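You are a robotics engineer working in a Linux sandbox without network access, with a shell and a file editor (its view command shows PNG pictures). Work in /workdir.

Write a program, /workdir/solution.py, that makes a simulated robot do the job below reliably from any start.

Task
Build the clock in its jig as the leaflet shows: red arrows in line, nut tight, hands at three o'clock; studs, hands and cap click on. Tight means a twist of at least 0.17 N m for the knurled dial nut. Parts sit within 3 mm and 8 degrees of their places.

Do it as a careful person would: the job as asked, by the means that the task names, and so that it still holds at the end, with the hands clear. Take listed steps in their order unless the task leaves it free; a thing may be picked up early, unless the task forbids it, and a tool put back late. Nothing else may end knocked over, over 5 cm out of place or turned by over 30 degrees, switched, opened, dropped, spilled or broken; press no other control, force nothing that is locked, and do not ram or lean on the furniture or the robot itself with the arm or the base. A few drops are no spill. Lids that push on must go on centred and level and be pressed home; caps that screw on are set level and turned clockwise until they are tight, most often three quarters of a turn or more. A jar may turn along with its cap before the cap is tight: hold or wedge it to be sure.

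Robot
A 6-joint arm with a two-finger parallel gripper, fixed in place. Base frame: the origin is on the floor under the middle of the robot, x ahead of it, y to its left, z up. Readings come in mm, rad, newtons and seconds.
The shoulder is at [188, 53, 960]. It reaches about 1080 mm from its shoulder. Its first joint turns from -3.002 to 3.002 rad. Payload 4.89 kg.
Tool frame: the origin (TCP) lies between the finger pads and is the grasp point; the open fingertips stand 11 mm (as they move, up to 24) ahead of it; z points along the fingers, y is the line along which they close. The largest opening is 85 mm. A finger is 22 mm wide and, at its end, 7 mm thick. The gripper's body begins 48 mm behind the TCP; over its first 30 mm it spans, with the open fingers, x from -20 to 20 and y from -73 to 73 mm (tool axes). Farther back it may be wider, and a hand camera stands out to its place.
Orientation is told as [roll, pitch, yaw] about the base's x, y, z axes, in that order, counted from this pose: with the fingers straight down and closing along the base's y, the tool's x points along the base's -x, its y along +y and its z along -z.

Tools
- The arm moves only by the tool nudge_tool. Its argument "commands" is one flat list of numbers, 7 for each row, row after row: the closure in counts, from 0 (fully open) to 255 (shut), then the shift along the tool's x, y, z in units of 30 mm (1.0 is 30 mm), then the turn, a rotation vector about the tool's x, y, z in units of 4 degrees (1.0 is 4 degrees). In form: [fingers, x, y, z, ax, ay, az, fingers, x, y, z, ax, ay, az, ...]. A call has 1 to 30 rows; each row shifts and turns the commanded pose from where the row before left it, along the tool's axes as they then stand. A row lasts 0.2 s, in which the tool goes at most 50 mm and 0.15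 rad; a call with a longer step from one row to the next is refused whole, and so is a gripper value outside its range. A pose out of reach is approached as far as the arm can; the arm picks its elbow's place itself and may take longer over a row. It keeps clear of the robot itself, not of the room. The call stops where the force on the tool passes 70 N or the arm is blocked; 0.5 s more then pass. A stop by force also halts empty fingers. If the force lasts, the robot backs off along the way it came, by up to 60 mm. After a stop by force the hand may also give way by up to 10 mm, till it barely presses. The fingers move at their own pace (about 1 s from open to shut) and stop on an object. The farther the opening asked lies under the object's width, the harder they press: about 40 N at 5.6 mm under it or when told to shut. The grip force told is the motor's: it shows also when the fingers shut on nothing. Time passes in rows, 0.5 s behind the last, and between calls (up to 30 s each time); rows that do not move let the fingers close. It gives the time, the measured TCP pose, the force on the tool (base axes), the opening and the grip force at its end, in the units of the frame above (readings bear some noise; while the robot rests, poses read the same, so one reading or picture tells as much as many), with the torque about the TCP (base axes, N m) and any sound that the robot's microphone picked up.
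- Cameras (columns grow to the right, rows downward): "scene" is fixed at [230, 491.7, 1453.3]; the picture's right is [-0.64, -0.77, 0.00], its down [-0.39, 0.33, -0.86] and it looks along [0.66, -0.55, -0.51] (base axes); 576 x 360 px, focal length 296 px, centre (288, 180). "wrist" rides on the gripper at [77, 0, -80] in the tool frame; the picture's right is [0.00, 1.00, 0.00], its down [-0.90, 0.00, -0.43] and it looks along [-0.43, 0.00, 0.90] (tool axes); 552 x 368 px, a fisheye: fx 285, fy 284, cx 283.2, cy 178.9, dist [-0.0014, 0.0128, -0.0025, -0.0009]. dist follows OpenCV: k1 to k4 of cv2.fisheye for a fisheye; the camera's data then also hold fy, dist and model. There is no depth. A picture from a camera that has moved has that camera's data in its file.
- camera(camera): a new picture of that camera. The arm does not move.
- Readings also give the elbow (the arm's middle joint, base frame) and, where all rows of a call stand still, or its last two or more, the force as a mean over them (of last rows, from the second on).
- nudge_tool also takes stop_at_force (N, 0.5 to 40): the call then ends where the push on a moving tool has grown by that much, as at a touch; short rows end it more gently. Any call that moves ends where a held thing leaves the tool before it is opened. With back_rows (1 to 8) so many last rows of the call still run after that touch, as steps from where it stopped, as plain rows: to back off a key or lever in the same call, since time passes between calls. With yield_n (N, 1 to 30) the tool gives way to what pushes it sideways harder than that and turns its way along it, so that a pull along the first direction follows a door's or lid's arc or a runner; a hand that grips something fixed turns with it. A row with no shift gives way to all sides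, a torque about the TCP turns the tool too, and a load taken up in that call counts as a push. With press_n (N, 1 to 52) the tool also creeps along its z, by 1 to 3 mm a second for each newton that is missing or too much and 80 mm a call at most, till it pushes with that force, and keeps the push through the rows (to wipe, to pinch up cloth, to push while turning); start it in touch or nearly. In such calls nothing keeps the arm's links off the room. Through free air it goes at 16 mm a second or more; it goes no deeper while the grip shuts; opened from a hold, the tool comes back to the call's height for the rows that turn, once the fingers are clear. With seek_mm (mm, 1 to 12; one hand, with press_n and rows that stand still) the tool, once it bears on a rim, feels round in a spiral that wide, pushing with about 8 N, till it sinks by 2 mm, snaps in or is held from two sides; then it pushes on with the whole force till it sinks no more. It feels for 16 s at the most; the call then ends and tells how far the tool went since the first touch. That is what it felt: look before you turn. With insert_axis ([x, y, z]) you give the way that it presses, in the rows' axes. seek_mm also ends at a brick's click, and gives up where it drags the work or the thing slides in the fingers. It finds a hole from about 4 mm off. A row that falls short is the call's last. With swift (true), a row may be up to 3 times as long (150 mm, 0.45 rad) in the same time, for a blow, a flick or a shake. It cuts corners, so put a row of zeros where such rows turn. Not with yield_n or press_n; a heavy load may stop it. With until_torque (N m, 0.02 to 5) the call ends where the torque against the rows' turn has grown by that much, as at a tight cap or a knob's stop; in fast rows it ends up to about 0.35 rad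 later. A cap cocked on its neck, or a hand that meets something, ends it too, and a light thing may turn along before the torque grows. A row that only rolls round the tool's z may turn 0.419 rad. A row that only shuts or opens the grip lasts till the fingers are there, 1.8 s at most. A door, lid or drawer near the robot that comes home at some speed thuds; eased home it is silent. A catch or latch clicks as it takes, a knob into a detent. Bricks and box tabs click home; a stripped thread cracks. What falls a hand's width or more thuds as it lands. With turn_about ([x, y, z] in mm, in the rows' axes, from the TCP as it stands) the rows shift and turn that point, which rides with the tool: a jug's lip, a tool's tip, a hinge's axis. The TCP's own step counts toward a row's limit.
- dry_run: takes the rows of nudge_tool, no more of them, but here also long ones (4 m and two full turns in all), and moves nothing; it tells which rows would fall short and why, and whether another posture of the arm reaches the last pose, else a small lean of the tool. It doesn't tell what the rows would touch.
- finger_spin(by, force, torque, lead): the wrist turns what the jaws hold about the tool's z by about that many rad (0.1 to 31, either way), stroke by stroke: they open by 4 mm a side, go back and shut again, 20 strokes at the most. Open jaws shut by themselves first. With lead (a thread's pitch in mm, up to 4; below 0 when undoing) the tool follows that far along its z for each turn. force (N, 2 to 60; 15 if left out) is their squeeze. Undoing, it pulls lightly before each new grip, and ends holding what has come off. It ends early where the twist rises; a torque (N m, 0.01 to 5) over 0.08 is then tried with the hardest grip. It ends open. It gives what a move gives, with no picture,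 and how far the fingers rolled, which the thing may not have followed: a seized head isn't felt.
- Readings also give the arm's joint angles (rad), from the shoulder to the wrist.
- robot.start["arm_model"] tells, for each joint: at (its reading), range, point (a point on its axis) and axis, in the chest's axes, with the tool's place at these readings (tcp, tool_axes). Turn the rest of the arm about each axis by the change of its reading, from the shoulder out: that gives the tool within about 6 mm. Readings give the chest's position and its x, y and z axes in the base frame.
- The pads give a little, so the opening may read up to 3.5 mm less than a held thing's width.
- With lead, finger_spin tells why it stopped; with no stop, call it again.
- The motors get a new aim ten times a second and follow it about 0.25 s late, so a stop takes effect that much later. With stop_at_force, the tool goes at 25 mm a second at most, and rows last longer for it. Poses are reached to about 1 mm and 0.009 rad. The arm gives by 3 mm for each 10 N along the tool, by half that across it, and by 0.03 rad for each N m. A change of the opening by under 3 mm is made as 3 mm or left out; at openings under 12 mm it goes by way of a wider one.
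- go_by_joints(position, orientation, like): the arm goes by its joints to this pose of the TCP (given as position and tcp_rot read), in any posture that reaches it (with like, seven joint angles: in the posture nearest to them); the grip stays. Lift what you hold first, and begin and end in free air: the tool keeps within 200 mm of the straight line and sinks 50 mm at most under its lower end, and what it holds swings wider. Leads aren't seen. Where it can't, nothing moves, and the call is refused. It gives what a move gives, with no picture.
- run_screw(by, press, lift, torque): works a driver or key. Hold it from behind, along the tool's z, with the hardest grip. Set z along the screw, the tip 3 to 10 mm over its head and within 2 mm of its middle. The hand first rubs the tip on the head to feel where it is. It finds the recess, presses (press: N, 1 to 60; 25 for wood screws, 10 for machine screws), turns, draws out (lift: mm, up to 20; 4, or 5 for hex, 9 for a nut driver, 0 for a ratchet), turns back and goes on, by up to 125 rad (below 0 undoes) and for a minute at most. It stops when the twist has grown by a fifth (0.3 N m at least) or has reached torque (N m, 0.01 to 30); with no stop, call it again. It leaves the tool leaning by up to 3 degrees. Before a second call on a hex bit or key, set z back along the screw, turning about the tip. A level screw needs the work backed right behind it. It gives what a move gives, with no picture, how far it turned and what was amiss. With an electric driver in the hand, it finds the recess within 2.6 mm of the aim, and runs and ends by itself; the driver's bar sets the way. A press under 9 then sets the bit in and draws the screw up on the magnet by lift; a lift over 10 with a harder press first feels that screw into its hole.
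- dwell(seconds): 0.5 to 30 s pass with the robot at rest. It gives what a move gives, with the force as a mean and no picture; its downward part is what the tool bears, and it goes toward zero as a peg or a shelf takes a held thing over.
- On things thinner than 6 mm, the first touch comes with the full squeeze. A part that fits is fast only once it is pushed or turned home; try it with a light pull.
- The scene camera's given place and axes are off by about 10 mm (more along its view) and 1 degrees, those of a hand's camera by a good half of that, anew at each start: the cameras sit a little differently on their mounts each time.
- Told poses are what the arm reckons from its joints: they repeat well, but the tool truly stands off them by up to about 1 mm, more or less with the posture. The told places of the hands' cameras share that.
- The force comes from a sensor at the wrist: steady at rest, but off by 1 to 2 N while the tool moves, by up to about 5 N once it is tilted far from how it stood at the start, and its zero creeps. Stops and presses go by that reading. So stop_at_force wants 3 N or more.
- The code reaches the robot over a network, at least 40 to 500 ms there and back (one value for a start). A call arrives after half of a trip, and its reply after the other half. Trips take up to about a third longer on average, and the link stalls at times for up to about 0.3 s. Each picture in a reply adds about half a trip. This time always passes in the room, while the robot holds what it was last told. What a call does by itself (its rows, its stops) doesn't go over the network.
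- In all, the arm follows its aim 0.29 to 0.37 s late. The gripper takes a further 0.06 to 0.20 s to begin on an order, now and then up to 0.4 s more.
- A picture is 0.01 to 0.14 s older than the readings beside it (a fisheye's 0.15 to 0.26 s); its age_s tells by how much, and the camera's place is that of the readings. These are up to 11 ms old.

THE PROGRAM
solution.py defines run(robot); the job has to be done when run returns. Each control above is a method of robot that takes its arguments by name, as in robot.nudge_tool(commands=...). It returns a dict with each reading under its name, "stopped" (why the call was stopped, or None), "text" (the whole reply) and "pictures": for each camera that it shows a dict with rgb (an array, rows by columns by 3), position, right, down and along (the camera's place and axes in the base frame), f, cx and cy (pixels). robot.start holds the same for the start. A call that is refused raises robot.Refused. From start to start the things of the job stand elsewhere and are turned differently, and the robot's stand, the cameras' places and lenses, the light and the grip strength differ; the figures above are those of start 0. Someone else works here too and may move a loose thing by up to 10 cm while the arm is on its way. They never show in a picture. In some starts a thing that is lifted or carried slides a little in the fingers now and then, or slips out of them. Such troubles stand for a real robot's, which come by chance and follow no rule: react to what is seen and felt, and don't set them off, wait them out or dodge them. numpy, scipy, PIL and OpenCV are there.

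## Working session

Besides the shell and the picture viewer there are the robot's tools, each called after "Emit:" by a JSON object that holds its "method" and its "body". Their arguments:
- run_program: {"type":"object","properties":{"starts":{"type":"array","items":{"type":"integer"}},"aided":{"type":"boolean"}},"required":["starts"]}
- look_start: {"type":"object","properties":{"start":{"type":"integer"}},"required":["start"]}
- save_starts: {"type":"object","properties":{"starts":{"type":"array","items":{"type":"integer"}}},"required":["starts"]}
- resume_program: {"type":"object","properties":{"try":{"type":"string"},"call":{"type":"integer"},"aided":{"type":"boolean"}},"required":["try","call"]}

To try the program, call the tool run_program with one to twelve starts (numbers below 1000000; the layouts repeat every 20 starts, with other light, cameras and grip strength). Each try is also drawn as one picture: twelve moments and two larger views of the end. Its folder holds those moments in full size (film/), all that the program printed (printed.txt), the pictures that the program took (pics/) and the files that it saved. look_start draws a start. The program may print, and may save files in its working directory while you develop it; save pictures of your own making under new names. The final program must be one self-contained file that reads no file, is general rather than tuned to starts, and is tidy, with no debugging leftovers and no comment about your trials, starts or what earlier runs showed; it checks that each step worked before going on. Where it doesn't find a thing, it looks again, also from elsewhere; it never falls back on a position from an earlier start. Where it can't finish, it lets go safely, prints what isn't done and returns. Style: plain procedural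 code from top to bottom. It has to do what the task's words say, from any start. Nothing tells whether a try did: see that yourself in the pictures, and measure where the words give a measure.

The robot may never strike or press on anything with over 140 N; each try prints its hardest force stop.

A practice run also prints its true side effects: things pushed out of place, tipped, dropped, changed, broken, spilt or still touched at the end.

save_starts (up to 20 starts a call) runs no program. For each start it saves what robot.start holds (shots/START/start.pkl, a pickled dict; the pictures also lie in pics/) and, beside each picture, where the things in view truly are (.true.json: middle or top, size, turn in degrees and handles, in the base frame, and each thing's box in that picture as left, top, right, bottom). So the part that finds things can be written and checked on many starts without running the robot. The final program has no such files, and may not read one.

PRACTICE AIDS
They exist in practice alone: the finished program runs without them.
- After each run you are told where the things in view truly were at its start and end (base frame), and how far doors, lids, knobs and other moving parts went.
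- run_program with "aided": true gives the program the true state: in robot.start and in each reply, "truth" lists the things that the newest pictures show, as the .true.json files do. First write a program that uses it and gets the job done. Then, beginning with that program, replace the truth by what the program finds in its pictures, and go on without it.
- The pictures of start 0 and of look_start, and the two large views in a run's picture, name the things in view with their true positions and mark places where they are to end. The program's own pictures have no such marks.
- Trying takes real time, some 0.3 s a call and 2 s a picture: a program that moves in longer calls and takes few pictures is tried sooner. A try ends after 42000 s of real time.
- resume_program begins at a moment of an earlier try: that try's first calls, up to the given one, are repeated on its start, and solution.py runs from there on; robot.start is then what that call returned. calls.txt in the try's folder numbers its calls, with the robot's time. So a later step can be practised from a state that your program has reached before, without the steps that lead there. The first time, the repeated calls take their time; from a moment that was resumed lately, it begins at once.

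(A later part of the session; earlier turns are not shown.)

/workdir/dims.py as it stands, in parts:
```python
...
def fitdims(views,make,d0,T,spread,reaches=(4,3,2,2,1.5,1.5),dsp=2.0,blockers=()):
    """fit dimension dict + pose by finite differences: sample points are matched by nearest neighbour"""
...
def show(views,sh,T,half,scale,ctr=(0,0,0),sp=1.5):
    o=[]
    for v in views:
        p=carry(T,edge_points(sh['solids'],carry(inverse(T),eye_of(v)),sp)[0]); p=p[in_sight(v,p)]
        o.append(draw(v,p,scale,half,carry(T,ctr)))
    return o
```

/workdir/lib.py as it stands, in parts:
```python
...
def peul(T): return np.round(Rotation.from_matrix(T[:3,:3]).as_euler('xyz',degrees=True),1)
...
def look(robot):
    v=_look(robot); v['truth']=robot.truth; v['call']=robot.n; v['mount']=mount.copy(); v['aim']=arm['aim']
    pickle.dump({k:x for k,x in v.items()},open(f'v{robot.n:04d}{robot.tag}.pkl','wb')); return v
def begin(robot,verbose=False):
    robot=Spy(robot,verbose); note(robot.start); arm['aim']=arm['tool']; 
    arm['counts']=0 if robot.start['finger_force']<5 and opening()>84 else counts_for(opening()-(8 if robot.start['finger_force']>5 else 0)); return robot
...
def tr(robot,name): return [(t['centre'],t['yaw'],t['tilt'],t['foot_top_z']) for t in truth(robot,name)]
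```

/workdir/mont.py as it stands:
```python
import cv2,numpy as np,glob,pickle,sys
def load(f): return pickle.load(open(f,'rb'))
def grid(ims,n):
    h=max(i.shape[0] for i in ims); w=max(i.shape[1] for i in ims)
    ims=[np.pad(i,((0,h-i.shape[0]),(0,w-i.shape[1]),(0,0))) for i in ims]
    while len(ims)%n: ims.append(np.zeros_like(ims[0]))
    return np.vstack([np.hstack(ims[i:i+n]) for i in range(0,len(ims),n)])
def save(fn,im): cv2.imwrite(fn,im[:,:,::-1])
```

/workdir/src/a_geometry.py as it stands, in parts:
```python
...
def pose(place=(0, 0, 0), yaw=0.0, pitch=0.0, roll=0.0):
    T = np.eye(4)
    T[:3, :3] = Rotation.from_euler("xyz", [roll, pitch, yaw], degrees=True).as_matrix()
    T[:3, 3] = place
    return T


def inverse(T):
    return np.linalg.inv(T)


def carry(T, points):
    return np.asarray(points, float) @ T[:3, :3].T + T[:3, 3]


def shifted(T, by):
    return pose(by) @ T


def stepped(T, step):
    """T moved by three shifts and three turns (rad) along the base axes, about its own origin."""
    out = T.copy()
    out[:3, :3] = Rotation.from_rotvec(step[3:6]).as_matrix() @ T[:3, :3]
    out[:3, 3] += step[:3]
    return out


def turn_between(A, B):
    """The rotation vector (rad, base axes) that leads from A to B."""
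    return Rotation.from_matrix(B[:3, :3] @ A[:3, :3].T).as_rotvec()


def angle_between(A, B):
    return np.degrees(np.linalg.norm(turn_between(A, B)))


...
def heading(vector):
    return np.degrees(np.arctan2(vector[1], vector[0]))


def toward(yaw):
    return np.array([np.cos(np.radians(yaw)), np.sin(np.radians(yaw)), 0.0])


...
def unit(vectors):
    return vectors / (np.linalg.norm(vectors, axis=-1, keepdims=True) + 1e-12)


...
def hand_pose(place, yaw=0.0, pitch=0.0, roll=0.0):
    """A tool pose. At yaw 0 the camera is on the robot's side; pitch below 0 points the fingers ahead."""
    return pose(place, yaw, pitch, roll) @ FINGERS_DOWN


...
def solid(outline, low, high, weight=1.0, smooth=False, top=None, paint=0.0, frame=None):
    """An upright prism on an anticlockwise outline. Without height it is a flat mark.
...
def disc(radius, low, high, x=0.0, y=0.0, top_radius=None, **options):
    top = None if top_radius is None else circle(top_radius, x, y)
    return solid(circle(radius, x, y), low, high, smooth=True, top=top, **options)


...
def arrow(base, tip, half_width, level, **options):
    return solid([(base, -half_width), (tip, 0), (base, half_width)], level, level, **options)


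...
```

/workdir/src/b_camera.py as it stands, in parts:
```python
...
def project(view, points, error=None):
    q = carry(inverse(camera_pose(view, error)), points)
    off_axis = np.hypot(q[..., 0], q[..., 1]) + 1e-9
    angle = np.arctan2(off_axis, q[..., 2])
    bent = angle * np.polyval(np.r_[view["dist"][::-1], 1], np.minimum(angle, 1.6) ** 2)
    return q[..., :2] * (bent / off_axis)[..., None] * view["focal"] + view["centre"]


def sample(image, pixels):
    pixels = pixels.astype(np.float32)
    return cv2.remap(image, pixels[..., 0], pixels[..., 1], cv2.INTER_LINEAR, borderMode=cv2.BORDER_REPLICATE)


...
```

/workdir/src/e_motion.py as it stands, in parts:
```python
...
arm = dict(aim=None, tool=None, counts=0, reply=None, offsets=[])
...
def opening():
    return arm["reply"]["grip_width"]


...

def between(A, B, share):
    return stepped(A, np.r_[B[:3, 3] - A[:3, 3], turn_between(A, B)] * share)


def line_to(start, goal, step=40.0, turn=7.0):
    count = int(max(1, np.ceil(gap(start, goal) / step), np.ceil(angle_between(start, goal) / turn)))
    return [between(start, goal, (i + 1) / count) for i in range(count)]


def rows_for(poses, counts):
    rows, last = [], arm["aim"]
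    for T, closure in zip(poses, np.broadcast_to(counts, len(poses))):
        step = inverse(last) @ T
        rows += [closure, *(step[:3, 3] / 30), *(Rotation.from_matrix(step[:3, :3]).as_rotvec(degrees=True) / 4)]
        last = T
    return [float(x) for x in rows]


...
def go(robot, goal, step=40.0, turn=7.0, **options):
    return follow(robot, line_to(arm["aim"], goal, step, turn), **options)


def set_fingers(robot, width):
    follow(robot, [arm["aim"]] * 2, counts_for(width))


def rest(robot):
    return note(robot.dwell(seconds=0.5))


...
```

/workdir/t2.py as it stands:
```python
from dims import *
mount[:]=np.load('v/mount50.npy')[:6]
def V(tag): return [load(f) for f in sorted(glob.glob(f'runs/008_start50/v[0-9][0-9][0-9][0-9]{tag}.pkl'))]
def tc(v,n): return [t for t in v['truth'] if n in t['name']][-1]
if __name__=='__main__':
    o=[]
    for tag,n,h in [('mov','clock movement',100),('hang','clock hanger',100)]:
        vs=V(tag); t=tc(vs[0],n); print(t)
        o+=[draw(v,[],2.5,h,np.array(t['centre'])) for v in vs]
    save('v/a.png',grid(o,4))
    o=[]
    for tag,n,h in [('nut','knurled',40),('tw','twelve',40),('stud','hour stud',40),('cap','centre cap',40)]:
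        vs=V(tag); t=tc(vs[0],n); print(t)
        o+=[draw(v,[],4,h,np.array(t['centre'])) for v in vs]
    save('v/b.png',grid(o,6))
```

View /workdir/v/a.png

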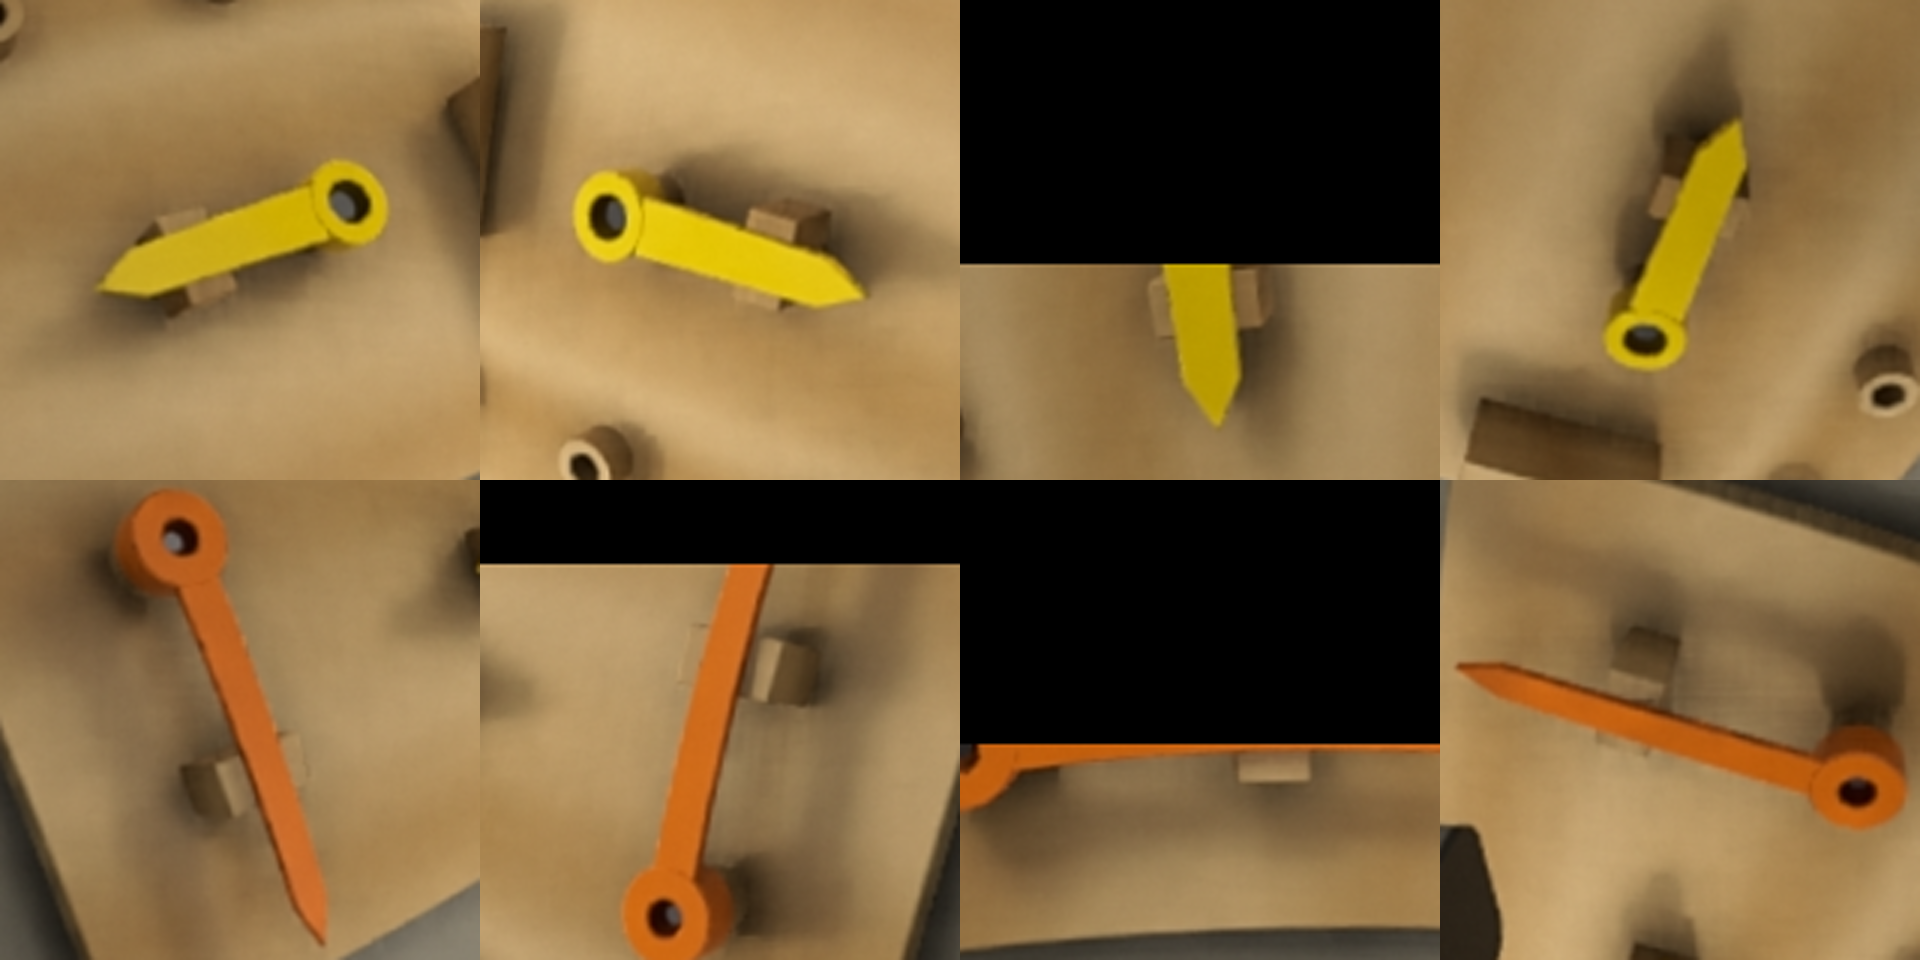

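View /workdir/v/b.png

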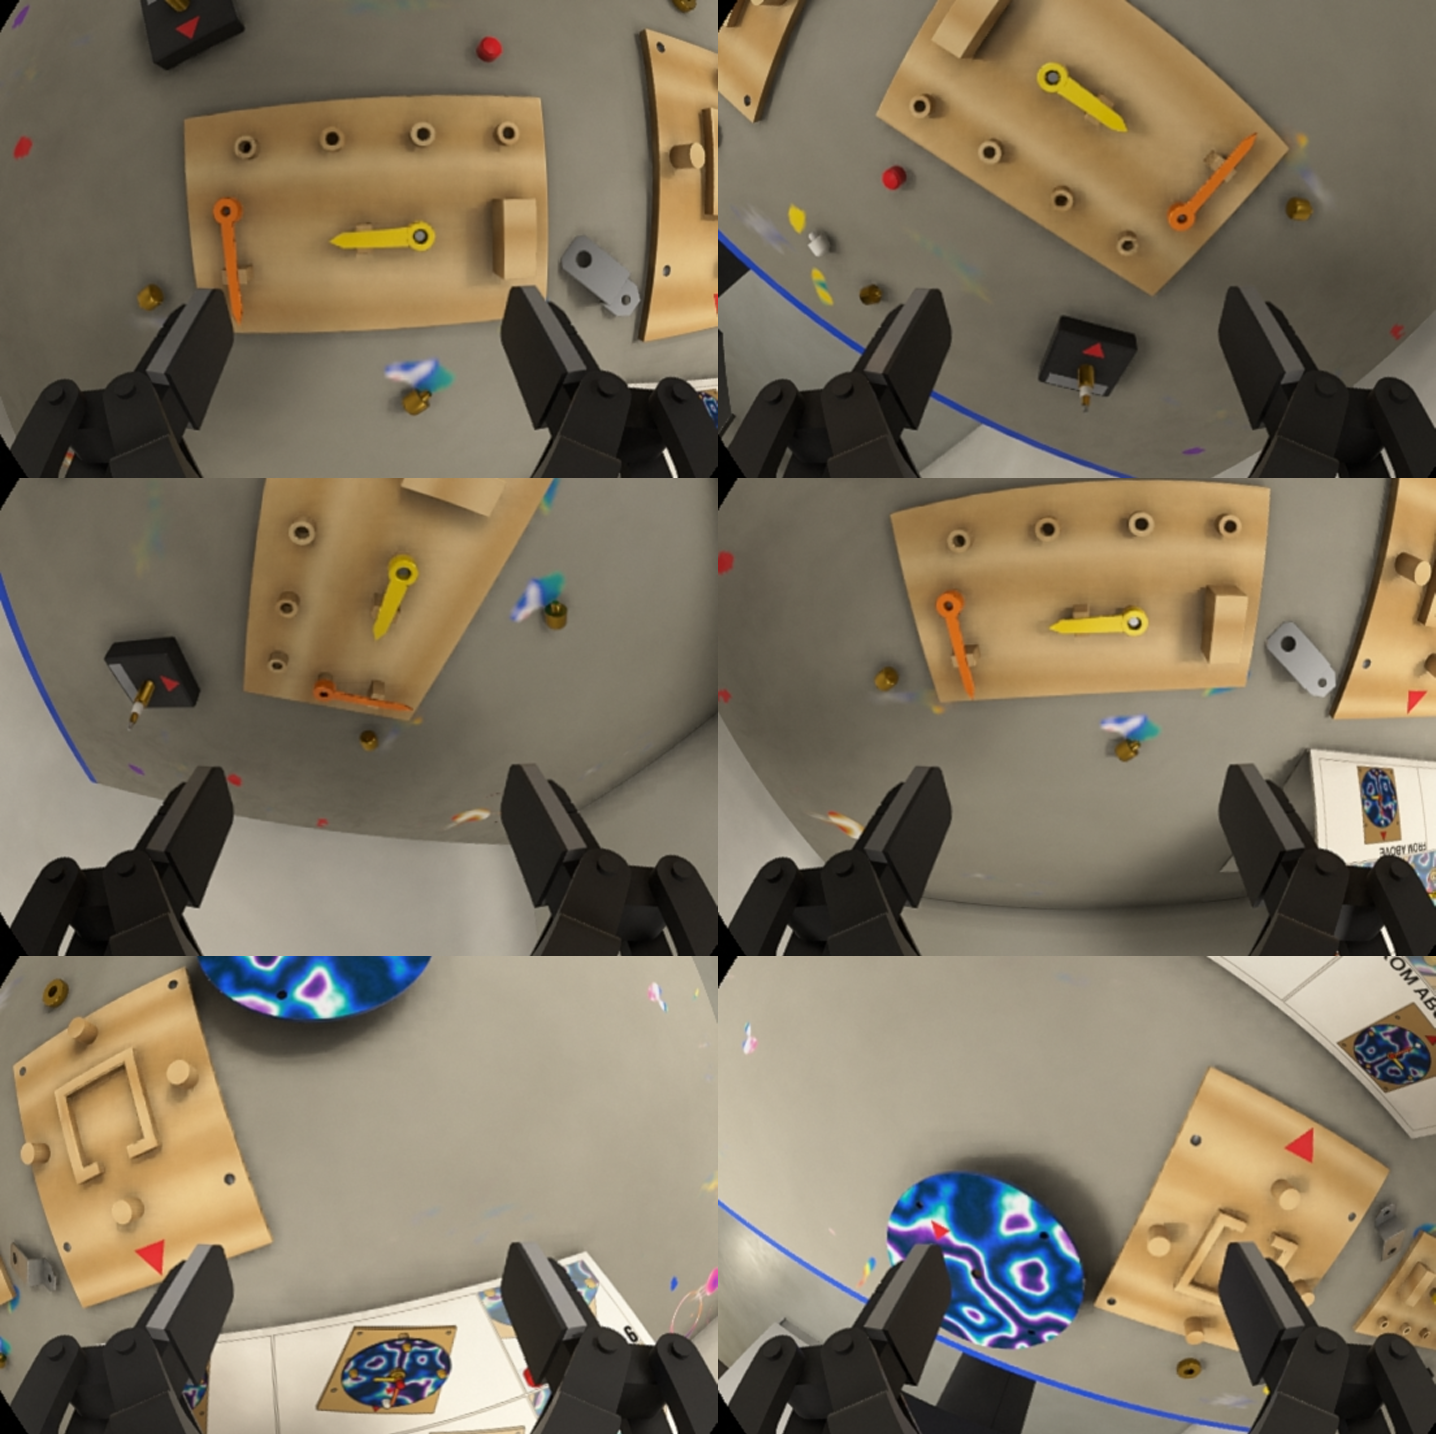

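```bash
cd /workdir && cat > t3.py <<'EOF'
from t2 import *
o=[]
def hand(r,h,ri,w,x1,x2,z0,z1): return dict(solids=[disc(r,0,h),disc(ri,h,h),solid([(5.5,-w),(x1,-w),(x2,0),(x1,w),(5.5,w)],z0,z1)],spacing=.7,shading=.15)
vs=[V('hh')[i] for i in (0,1,5)]+V('board')[:2]
sh,H=fitdims(vs,hand,dict(r=6.5,h=7,ri=3.6,w=4,x1=36,x2=43.5,z0=5.5,z1=6.8),pose((610,-418,756),-87)@pose((-18.5,0,0)),[2,2,.1,.1,.1,2]); o+=show(vs[:3],sh,H,70,3.5,(18,0,3),1)
vs=[V('mh')[i] for i in (0,1,5)]+V('board')[:3]
sh,M=fitdims(vs,hand,dict(r=6.5,h=7,ri=2.4,w=2.5,x1=52,x2=59.5,z0=5.5,z1=6.8),pose((622,-494,756),3)@pose((-26.5,0,0)),[2,2,.1,.1,.1,2]); o+=show(vs[:3],sh,M,70,3.5,(26,0,3),1)
print('minute in hour frame',carry(inverse(H),M[:3,3]))
# board frame: origin under hour hub, x along the minute hand
def board(x0,x1,y0,y1,sx,s0,sd,sr,sh,bx0,bx1,by0,by1,bh):
    S=[box(x0,x1,y0,y1,-8,0),box(bx0,bx1,by0,by1,0,bh)]+[disc(sr,0,sh,sx,s0+sd*i) for i in range(4)]+[disc(3,sh,sh,sx,s0+sd*i) for i in range(4)]
    return dict(solids=S,spacing=2,shading=.5)
vs=V('board')
B=pose((*H[:2,3],748),heading(M[:3,0]))
xs=np.arange(-100,80,.5); ys=np.arange(-150,100,.5); X,Y=np.meshgrid(xs,ys,indexing='ij')
ims=[]
for z in (0,8,18):
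    im=sample(vs[0]['rgb'],project(vs[0],carry(B,np.stack([X,Y,0*X+z],-1)))).copy(); im[::40,::4]=0; im[20::40,::4]=128; im[::4,20::40]=0; im[200,:]=255; im[:,300]=255; ims.append(im)
save('v/a.png',grid(o+ims,3))
pickle.dump(B,open('v/B.pkl','wb'))
EOF
python3 t3.py
```

```text
{'r': 6.74, 'h': 7.07, 'ri': 3.76, 'w': 3.69, 'x1': 35.87, 'x2': 44.75, 'z0': 6.2, 'z1': 6.99} 
 pose [ 609.08 -399.47  756.01] [ -0.     0.01 -87.43] support 0.70
{'r': 6.78, 'h': 7.46, 'ri': 2.69, 'w': 3.28, 'x1': 52.13, 'x2': 61.17, 'z0': 6.29, 'z1': 6.4} 
 pose [ 595.65 -495.18  756.03] [0.   0.01 2.3 ] support 0.75
minute in hour frame [ 95.02 -17.72   0.04]
```

View /workdir/v/a.png

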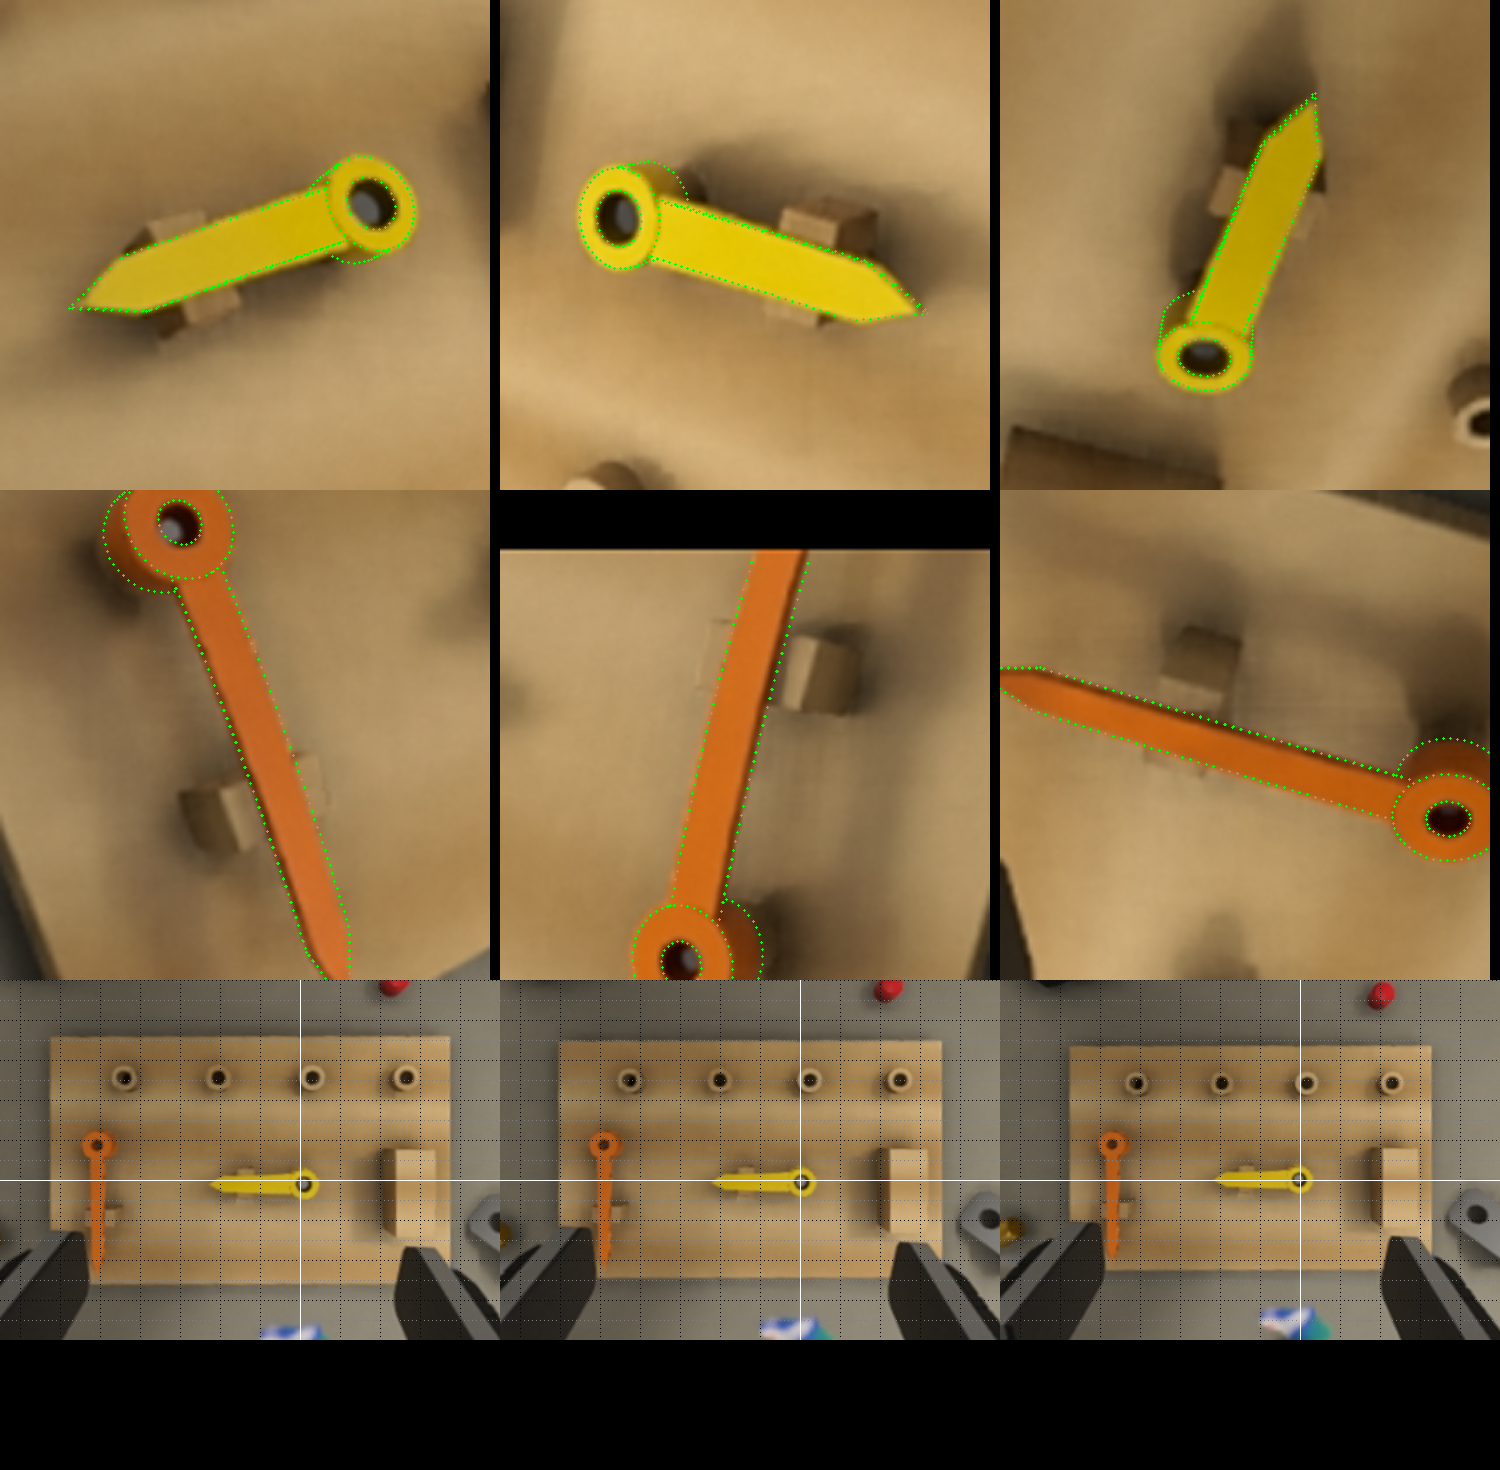

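```bash
cd /workdir
python3 -c "
import pickle,numpy as np
for s in (0,10):
    d=pickle.load(open(f'/workdir/shots/{s}/start.pkl','rb')); print(d['arm_model'] if s==0 else '', d['position'],d['joint angles'])
"
cat > src/d_arm.py <<'EOF'
# ---------------------------------------------------------------- the arm's build

SHOULDER = np.array([60.0, 0.0, 960.0])
SIDE_OFFSET, ARM_LENGTH, WRIST_LINK, HAND_LENGTH = 134.0, 817.0, 100.0, 242.0


def arm_posture(place, ahead):
    """The wrist's build for a TCP place and a finger direction."""
    wrist = place - HAND_LENGTH * ahead
    span = np.linalg.norm((wrist - SHOULDER)[:2])
    swing = heading(wrist - SHOULDER) - np.degrees(np.arcsin(min(1.0, SIDE_OFFSET / span)))
    left = toward(swing + 90)
    link = unit(np.cross(ahead, left))
    bend = wrist - WRIST_LINK * link
    forearm_end = bend - SIDE_OFFSET * left
    return dict(wrist=wrist, bend=bend, forearm_end=forearm_end, link=link, left=left, span=span,
                stretch=np.linalg.norm(forearm_end - SHOULDER))


def wrist_roll(T):
    """The last joint's angle at a tool pose."""
    link = arm_posture(T[:3, 3], T[:3, 2])["link"]
    return np.degrees(np.arctan2(link @ T[:3, 1], -link @ T[:3, 0]))


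def rolled_pose(place, ahead, roll):
    """The tool pose with this finger direction and this angle of the last joint."""
    link = arm_posture(place, ahead)["link"]
    T = pose(place)
    T[:3, :3] = np.c_[-link, np.cross(ahead, -link), ahead]
    return T @ pose(yaw=roll)


def within_reach(T):
    posture = arm_posture(T[:3, 3], T[:3, 2])
    return (230 < posture["stretch"] < ARM_LENGTH - 12 and posture["span"] > 230 and abs(wrist_roll(T)) < 171
            and abs(T[:3, 2] @ posture["left"]) < 0.96)
EOF
cat > t3.py <<'EOF'
from lib import *
for y in (0,60,125,-140):
    T=hand_pose((366.9,-391.9,1063.1),y); r=wrist_roll(T); print(r,np.radians(r),np.abs(rolled_pose(T[:3,3],T[:3,2],r)-T).max(),arm_posture(T[:3,3],T[:3,2])['stretch'])
EOF
python3 t3.py
```

```text
{'at': [-1.1788, -0.01047, 0.0, 1.78704, 1.77709, 1.57167, -1.18072], 'range': [[-2.96706, 2.96706], [-1.65806, 1.95477], [0.0, 0.0], [0.03491, 2.86234], [-1.15192, 4.76475], [-2.96706, 2.96706], [-3.05433, 3.05433]], 'point': [[60.0, 0.0, 0.0], [187.5, 52.7, 0.0], [187.5, 52.7, 0.0], [64.8, 6.8, 425.0], [211.4, -347.9, 344.9], [328.7, -299.3, 344.9], [366.9, -391.8, 244.9]], 'axis': [[0.0, 0.0, 1.0], [0.9242, 0.382, 0.0], [0.0, 0.0, 0.0], [0.9242, 0.382, 0.0], [-0.9242, -0.382, 0.0], [-0.382, 0.9242, -0.0005], [-0.0006, -0.0007, -1.0]], 'slides': [False, False, False, False, False, False, False], 'tcp': [366.8, -391.9, 102.9], 'tool_axes': [[-1.0, -0.0018, 0.0006], [-0.0018, 1.0, -0.0007], [-0.0006, -0.0007, -1.0]]} [366.9, -391.9, 1063.1] [-1.178, -0.01, 0.0, 1.787, 1.777, 1.571, -1.18]
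 [560.9, 1.2, 1047.6] [-0.269, 0.005, 0.0, 1.812, 1.819, 1.571, -0.267]
-67.5519845394268 -1.1790045464693029 1.000088900582341e-12 512.8671556781012
-127.55198453942677 -2.2262020976659 8.661960038125471e-13 512.8671556781012
167.44801546057323 2.922519195717372 8.191225475684405e-13 512.8671556781012
72.4480154605732 1.2644564063227586 7.66053886991358e-13 512.8671556781012
```

```bash
cd /workdir && python3 - <<'EOF'
s=open('src/e_motion.py').read()
s=s.replace('''def between(A, B, share):
    return stepped(A, np.r_[B[:3, 3] - A[:3, 3], turn_between(A, B)] * share)


def line_to(start, goal, step=40.0, turn=7.0):
    count = int(max(1, np.ceil(gap(start, goal) / step), np.ceil(angle_between(start, goal) / turn)))
    return [between(start, goal, (i + 1) / count) for i in range(count)]
''','''def between(A, B, share):
    """A pose on the straight way from A to B. Wide turns go the way round that the last joint allows."""
    turn = wrist_roll(B) - wrist_roll(A)
    if angle_between(A, B) < 25 and abs(turn) < 180:
        return stepped(A, np.r_[B[:3, 3] - A[:3, 3], turn_between(A, B)] * share)
    mixed = A + (B - A) * share
    return rolled_pose(mixed[:3, 3], unit(mixed[:3, 2]), wrist_roll(A) + turn * share)


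def line_to(start, goal, step=40.0, turn=7.0):
    count = int(max(1, np.ceil(gap(start, goal) / step), np.ceil(angle_between(start, goal) / turn)))
    while True:
        poses = [between(start, goal, i / count) for i in range(count + 1)]
        if max(angle_between(A, B) for A, B in zip(poses, poses[1:])) < 1.15 * turn or count > 150:
            return poses[1:]
        count += 1 + count // 4
''')
open('src/e_motion.py','w').write(s)
EOF
cat > solution.py <<'EOF'
import sys; sys.path.insert(0,'/workdir')
from lib import *
def run(robot):
    robot=begin(robot); mount[:]=np.load('/workdir/v/mount50.npy')[:6]
    go(robot,hand_pose((480,250,950),0)); 
    P=np.array([520,300,860])
    for w,yaw,pitch,roll in [(85,0,0,0),(30,0,0,0),(14,0,0,0),(0,0,0,0),(14,0,-20,0),(14,0,20,0),(14,0,45,0),(14,0,-30,0),(14,0,-40,0),(14,0,-50,0),(14,-70,65,0),(14,-70,75,0),(14,0,0,-30),(14,0,0,-55),(6,0,0,-60),(6,0,0,-66),(6,0,0,-72),(6,0,0,-78),(24,0,0,-60),(24,0,0,-66),(24,0,0,-72),(24,0,0,-78)]:
        T=hand_pose(P,yaw,pitch,roll); go(robot,T); set_fingers(robot,w); go(robot,shifted(T,(0,0,-55))); rest(robot); F0=np.array(arm['reply']['mean force']); M0=np.array(arm['reply']['torque'])
        err=arm['tool'][:3,3]-arm['aim'][:3,3]
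        ok=go(robot,shifted(T,(0,0,-115)),step=2,stop_at_force=4); r=arm['reply']; z1=arm['tool'][2,3]; txt=r['stopped']; r=rest(robot); F=r['mean force']-F0
        print(w,round(opening(),1),pitch,roll,'err',err,'z %.1f %.1f'%(z1-740,arm['tool'][2,3]-740),'F',F,'M',r['torque']-M0,txt if w==85 else ok,'wrist1 z %.0f'%(arm_posture(arm['tool'][:3,3],arm['tool'][:3,2])['bend'][2]-740),end=' ')
        a=arm['aim']; go(robot,shifted(a,(0,0,10))); rest(robot); print('after +10',arm['tool'][:3,3]-a[:3,3]); arm['aim']=arm['tool']; go(robot,T)
EOF
```

```text
(no output)
```

Emit:
{"method": "run_program", "body": {"starts": [50], "aided": true}}

```text
start 50: the program ran to its end; ended at 312 s after 199 calls; force stops 0; side effects: none; picture: runs/009_start50/film.png
truly, at the start (base frame, mm): clock movement middle [474.0, -530.0, 768.0], turned -70.0 degrees; clock hanger middle [639.0, -280.0, 745.0], turned -37.0 degrees; poured dial middle [481.0, 37.0, 771.0], turned -34.0 degrees; knurled dial nut middle [429.0, -182.0, 744.0], turned 78.0 degrees; twelve stud middle [424.0, -325.0, 747.0], turned -114.0 degrees; hour stud middle [648.0, -558.0, 747.0], turned 123.0 degrees; hour stud middle [709.0, -396.0, 747.0], turned -50.0 degrees; hour stud middle [414.0, -379.0, 747.0], turned 147.0 degrees; short hour hand middle [610.0, -418.0, 759.0], turned -87.0 degrees; long minute hand middle [622.0, -494.0, 759.0], turned -87.0 degrees; centre cap middle [506.0, -356.0, 745.0], turned -109.0 degrees; dial rest middle [481.0, 37.0, 754.0], turned -59.0 degrees; clock leaflet middle [848.0, -54.0, 873.0], turned -100.0 degrees
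truly, at the end (base frame, mm): clock movement middle [474.0, -530.0, 768.0], turned -70.0 degrees; clock hanger middle [639.0, -280.0, 745.0], turned -37.0 degrees; poured dial middle [481.0, 37.0, 771.0], turned -34.0 degrees; knurled dial nut middle [429.0, -182.0, 744.0], turned 78.0 degrees; twelve stud middle [424.0, -325.0, 747.0], turned -114.0 degrees; hour stud middle [648.0, -558.0, 747.0], turned 123.0 degrees; hour stud middle [414.0, -379.0, 747.0], turned 147.0 degrees; short hour hand middle [610.0, -418.0, 759.0], turned -87.0 degrees; long minute hand middle [622.0, -494.0, 759.0], turned -87.0 degrees; dial rest middle [481.0, 37.0, 754.0], turned -59.0 degrees
[-0.12 -0.43 -0.49] M [ 0.06  0.02 -0.02] False wrist1 z 265 after +10 [0.  0.  9.7]
14 14.0 -20 0 err [0.1 0.  0.2] z 26.0 26.0 F [-0.13 -0.18 -0.32] M [0.03 0.02 0.01] False wrist1 z 223 after +10 [-0.3 -0.5  9.8]
14 14.0 20 0 err [0.2 0.7 0.4] z 26.0 26.0 F [-0.11 -0.5   0.61] M [ 0.04 -0.03 -0.02] False wrist1 z 286 after +10 [-0.3  0.2  9.7]
14 14.0 45 0 err [ 0.1 -0.4  0.6] z 24.6 24.6 F [-0.01  0.32  0.01] M [-0.04  0.04  0.02] False wrist1 z 266 after +10 [-0.2 -0.1 10. ]
14 14.0 -30 0 err [0.3 0.2 0.3] z 25.9 25.9 F [-0.55 -0.23  0.1 ] M [ 0.01 -0.06  0.02] False wrist1 z 189 after +10 [0.4 0.2 9.3]
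14 14.0 -40 0 err [-0.6 -0.6  0.7] z 25.0 25.0 F [-0.18  0.7   0.21] M [-0.06  0.01 -0.05] False wrist1 z 150 after +10 [ 0.4  0.  10. ]
14 14.0 -50 0 err [ 0.1  0.3 -0.3] z 23.4 23.4 F [ 0.51 -0.36  0.3 ] M [0.01 0.02 0.03] False wrist1 z 106 after +10 [0.1 0.  9.3]
14 14.0 65 0 err [ 0.6 -0.3  0.5] z 19.9 19.9 F [-0.12 -0.33  0.92] M [-0.06 -0.02  0.01] False wrist1 z 188 after +10 [-0.1  0.2  9.7]
14 14.0 75 0 err [-0.2  0.3  0.1] z 28.6 28.7 F [ 0.26 -0.38  0.87] M [-0.04  0.03  0.01] False wrist1 z 177 after +10 [-0.7 -1.  10.2]
14 14.0 0 -30 err [0.6 0.4 0.3] z 26.7 26.7 F [-0.91 -0.97  1.24] M [ 0.17 -0.08  0.06] False wrist1 z 264 after +10 [-0.3 -0.3  9.6]
14 13.6 0 -55 err [ 0.8 -0.5  0.3] z 25.1 25.0 F [-0.57 -0.27  1.74] M [-0.09 -0.07  0.08] False wrist1 z 228 after +10 [-0.3  0.2  9.9]
6 6.0 0 -60 err [ 0.2 -0.5 -0.2] z 22.0 22.2 F [-0.01  1.01  1.12] M [-0.01 -0.02  0.  ] False wrist1 z 215 after +10 [-0.9 -0.4 10. ]
6 6.0 0 -66 err [-0.1  0.3  0.3] z 31.0 31.0 F [ 0.3  -0.05  0.68] M [ 0.03  0.05 -0.01] False wrist1 z 210 after +10 [-0.3 -0.1  9.7]
6 6.0 0 -72 err [0.7 0.3 0.3] z 39.5 39.6 F [ 0.1   0.58 -1.02] M [-0.21  0.01 -0.05] False wrist1 z 203 after +10 [-0.4 -0.8  9.5]
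6 6.0 0 -78 err [-0.1  0.1  0.5] z 47.4 47.4 F [-0.45  0.42  0.34] M [0.04 0.   0.05] False wrist1 z 192 after +10 [-0.1  0.1  9.6]
24 23.7 0 -60 err [-0.1 -0.1  0.7] z 29.0 28.9 F [-0.13  0.18  1.01] M [-0.21 -0.02  0.07] False wrist1 z 222 after +10 [ 0.  -0.2  9.6]
24 23.9 0 -66 err [ 0.5 -0.8  0.3] z 30.7 30.8 F [-0.89  0.07  1.64] M [ 0.12 -0.03  0.1 ] False wrist1 z 211 after +10 [-0.1  0.1  9.9]
24 23.9 0 -72 err [0.1 0.9 0.1] z 40.7 40.8 F [-0.33 -0.89  0.67] M [ 0.07 -0.01  0.06] False wrist1 z 203 after +10 [ 0.  0. 10.]
24 23.9 0 -78 err [-0.3 -0.3  0.2] z 48.8 48.9 F [-0.35  0.14  0.44] M [0.09 0.   0.07] False wrist1 z 194 after +10 [-0.1  0.2  9.9]
```

```bash
cd /workdir && head -5 runs/009_start50/printed.txt
cat > src/b_parts.py <<'EOF'
# ---------------------------------------------------------------- the things of the job

TABLE = 740.0
PLATE = 748.0


def shape(solids, spacing, shading):
    return dict(solids=solids, spacing=spacing, shading=shading)


def clock_hand(hole, half_width, length):
    blade = [(5.5, -half_width), (length - 8, -half_width), (length, 0), (length - 8, half_width), (5.5, half_width)]
    return shape([disc(6.6, 0, 7, paint=1), disc(hole, 7, 7), solid(blade, 5.6, 7, paint=1)], 0.7, 0.15)


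# The jig's and the board's origins lie on their tops; x points to twelve o'clock.
JIG = shape([box(-87.5, 125.5, -87.5, 87.5, -8, 0), arrow(98, 122, 14, 0.3, weight=2, paint=1),
             *[disc(3.8, 0.4, 0.4, x, y, weight=2) for x in (-76, 76) for y in (-76, 76)],
             *[disc(8, 0, 20, *70 * toward(a)[:2], weight=0.5) for a in (0, 90, 180, 270)],
             *[box(*corners, 0, 9, weight=0.3) for corners in [
                 (-37.5, -29.5, -37.5, 37.5), (-29.5, 29.5, 29.5, 37.5), (-29.5, 29.5, -37.5, -29.5),
                 (29.5, 37.5, 14, 37.5), (29.5, 37.5, -37.5, -14)]]], 2.0, 0.5)
BOARD = shape([box(-72, 52, -125, 75, -8, 0), box(-15, 25, 41, 59, 0, 18, weight=0.5),
               *[disc(6, 0, 8, -50, y, weight=0.5) for y in (-85, -40, 5, 50)],
               *[disc(3, 8, 8, -50, y) for y in (-85, -40, 5, 50)],
               box(-8, 8, -31, -23, 0, 14, weight=0), box(13, 21, -103, -87, 0, 14, weight=0)], 2.0, 0.5)
MOVEMENT = shape([box(-27.6, 27.6, -27.6, 27.6, 0, 18), arrow(14, 26.2, 8.2, 18.2, weight=2, paint=1),
                  box(-25.1, -13.9, -22.1, 22.1, 18.2, 18.2), disc(4.85, 18, 38), disc(3.65, 38, 45),
                  disc(2.45, 45, 52), disc(1.5, 52, 57)], 0.7, 0.5)
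# The hanger's origin is the underside of its big hole.
HANGER = shape([solid([(-12, -7.5), (-7.5, -12), (30.5, -12), (30.5, 12), (-7.5, 12), (-12, 7.5)], 0, 1.5),
                box(29, 30.5, -12, 12, -17, 0),
                solid([(29, -12), (44, -12), (52, -4), (52, 4), (44, 12), (29, 12)], -17, -15.5),
                disc(5.1, 1.5, 1.5), disc(2.8, -15.5, -15.5, x=43)], 1.0, 0.5)
STUD_HOLES = [70 * toward(a) for a in (0, -90, 180, 90)]
DIAL = shape([disc(85, 0, 6), arrow(45, 58, 8, 6.2, weight=2, paint=1), disc(5.2, 6, 6),
              *[disc(3.1, 6, 6, *hole[:2]) for hole in STUD_HOLES]], 1.5, 0.3)
NUT = shape([disc(11.85, 0, 9, paint=1), disc(5.1, 9, 9, weight=0.5)], 0.7, 0.3)
# A stud's origin is the underside of its head.
STUD = shape([disc(6.9, 0, 9.6, paint=1), disc(6.9, 9.6, 12, top_radius=3.9, paint=1), disc(2.8, -5.6, 0, paint=1)],
             0.7, 0.3)
HOUR_HAND = clock_hand(3.7, 3.6, 44.5)
MINUTE_HAND = clock_hand(2.6, 3.0, 60.5)
CAP = shape([disc(6.45, 0, 8.3, paint=1), disc(6.45, 8.3, 10.8, top_radius=5.1, paint=1)], 0.7, 0.3)
EOF
cat >> lib.py <<'EOF'
def aimcam(c,dist,yaw,pitch,roll=0,up=0.15):
    T=hand_pose((0,0,0),yaw,pitch,roll); R=T[:3,:3]
    d=unit(R@np.array([-0.43,0,0.9])-up*R@np.array([-0.9,0,-0.43]))
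    T[:3,3]=np.array(c)-d*dist-R@np.array([77,0,-80]); return T
def pp(T): return f'{T[:3,3]} {peul(T)}'
def rep(tag=''):
    r=arm['reply']; print(tag,'p',arm['tool'][:3,3],'F',r.get('mean force',r['ft_force']),'M',r['torque'],'w',r['grip_width'],r['finger_force'],r['stopped'] or '',[l for l in r['text'].split('\n') if not l.startswith(('time','position','tcp_rot','ft_force','torque','grip_width','finger_force','joint','elbow','chest','mean force'))] or '')
FLAT=[2,2,.2,.1,.1,3]
EOF
cat > solution.py <<'EOF'
import sys; sys.path.insert(0,'/workdir')
from lib import *
def views(robot,c,dist,ops):
    o=[]
    for op in ops: go(robot,aimcam(c,dist,*op)); o.append(look(robot))
    return o
def run(robot):
    robot=begin(robot); mount[:]=np.load('/workdir/v/mount50.npy')[:6]
    J=pose((560,-150.5,748)); robot.tag='jig'
    J,s=fit(views(robot,J[:3,3],200,[(0,10),(-70,0),(70,0)]),JIG,J,[2,2,1,.1,.1,1]); print('jig',pp(J),s)
    robot.tag='dial'; vs=views(robot,(481,37,774),170,[(0,15),(-70,0),(70,0),(0,-20)])
    go(robot,hand_pose((480,-300,900)))
    robot.tag='mov'; M=pose((474,-530,740),20)
    M,s=fit(views(robot,M[:3,3]+[0,0,18],170,[(20,15),(-70,0)]),MOVEMENT,M,FLAT); print('mov',pp(M),s)
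    G=M@hand_pose((0,0,29)); go(robot,shifted(G,(0,0,50))); set_fingers(robot,72); go(robot,G,step=15); rest(robot); rep('down')
    set_fingers(robot,45); rest(robot); rep('grip'); H=inverse(arm['tool'])@M
    go(robot,shifted(G,(0,0,80))); v=look(robot); rep('lifted')
    T,s=fit([v],MOVEMENT,v['tool']@H,[1,1,1,1,1,1]); H2=inverse(v['tool'])@T; print('held',pp(H),pp(H2),s)
    P=J@inverse(H2); go(robot,shifted(P,(0,0,60))); go(robot,shifted(P,(0,0,14))); v=look(robot); print('above',pp(inverse(J)@v['tool']@H2))
    go(robot,shifted(P,(0,0,-3)),step=3,stop_at_force=6); rep('set'); v=look(robot); print('in',pp(inverse(J)@v['tool']@H2))
    set_fingers(robot,68); rep('open'); go(robot,shifted(P,(0,0,70))); 
    M,s=fit(views(robot,J[:3,3]+[0,0,18],170,[(0,0),(-70,0),(70,0)]),MOVEMENT,J,[2,2,1,1,1,2]); print('mov in jig',pp(inverse(J)@M),s,tr(robot,'movement'))
    robot.tag='hang'; A=pose((625.5,-296.5,744.7),53,-22.5)
    A,s=fit(views(robot,carry(A,(20,0,-5)),150,[(53,10),(-20,0),(-100,0)]),HANGER,A,[2,2,1,2,2,2]); print('hanger',pp(A),s)
    G=A@hand_pose((17,0,24-6)); go(robot,G@pose((0,0,-50))); set_fingers(robot,36); go(robot,G,step=5,stop_at_force=5); rest(robot); rep('down')
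    set_fingers(robot,15); rest(robot); rep('grip'); H=inverse(arm['tool'])@A
    go(robot,shifted(G,(0,0,90))); v=look(robot); rep('lifted')
    T,s=fit([v],HANGER,v['tool']@H,[1,1,1,2,2,2]); H2=inverse(v['tool'])@T; print('held',pp(H),pp(H2),s)
    S=pose((*M[:2,3],766),heading(J[:3,0])); P=S@inverse(H2); go(robot,shifted(P,(0,0,60))); go(robot,shifted(P,(0,0,42))); v=look(robot); print('above',pp(inverse(S)@v['tool']@H2))
    for z in (24,18,12,6):
        go(robot,shifted(P,(0,0,z)),step=2,stop_at_force=4); rep('set'); v=look(robot); print('in',pp(inverse(S)@v['tool']@H2))
    set_fingers(robot,36); go(robot,shifted(P,(0,0,70))); 
    A,s=fit(views(robot,J[:3,3]+[20,0,18],170,[(0,0),(-70,0),(70,0)]),HANGER,S,[2,2,2,2,2,2]); print('hanger in jig',pp(inverse(S)@A),s,tr(robot,'hanger'))
EOF
```

```text
85 85.1 0 0 err [ 0.1 -0.1 -0.3] z 10.3 10.3 F [-0.36 -0.52 -0.5 ] M [0.05 0.   0.  ] stopped in row 29: the force on the tool changed by as much as was asked; the commanded pose now lies on the row's line, as far along as the tool got wrist1 z 253 after +10 [-0.2  0.1  9.8]
30 29.9 0 0 err [0.5 0.3 0.1] z 23.1 23.2 F [ 0.79 -0.42  0.3 ] M [0.04 0.07 0.01] False wrist1 z 265 after +10 [0.  0.1 9.7]
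14 14.0 0 0 err [-0.2 -0.2  0.1] z 23.7 23.7 F [0.34 0.86 0.56] M [-0.06  0.   -0.02] False wrist1 z 266 after +10 [-0.3  0.1  9.5]
0 0.0 0 0 err [-0.3  0.1  0.6] z 23.3 23.3 F [-0.12 -0.43 -0.49] M [ 0.06  0.02 -0.02] False wrist1 z 265 after +10 [0.  0.  9.7]
14 14.0 -20 0 err [0.1 0.  0.2] z 26.0 26.0 F [-0.13 -0.18 -0.32] M [0.03 0.02 0.01] False wrist1 z 223 after +10 [-0.3 -0.5  9.8]
```

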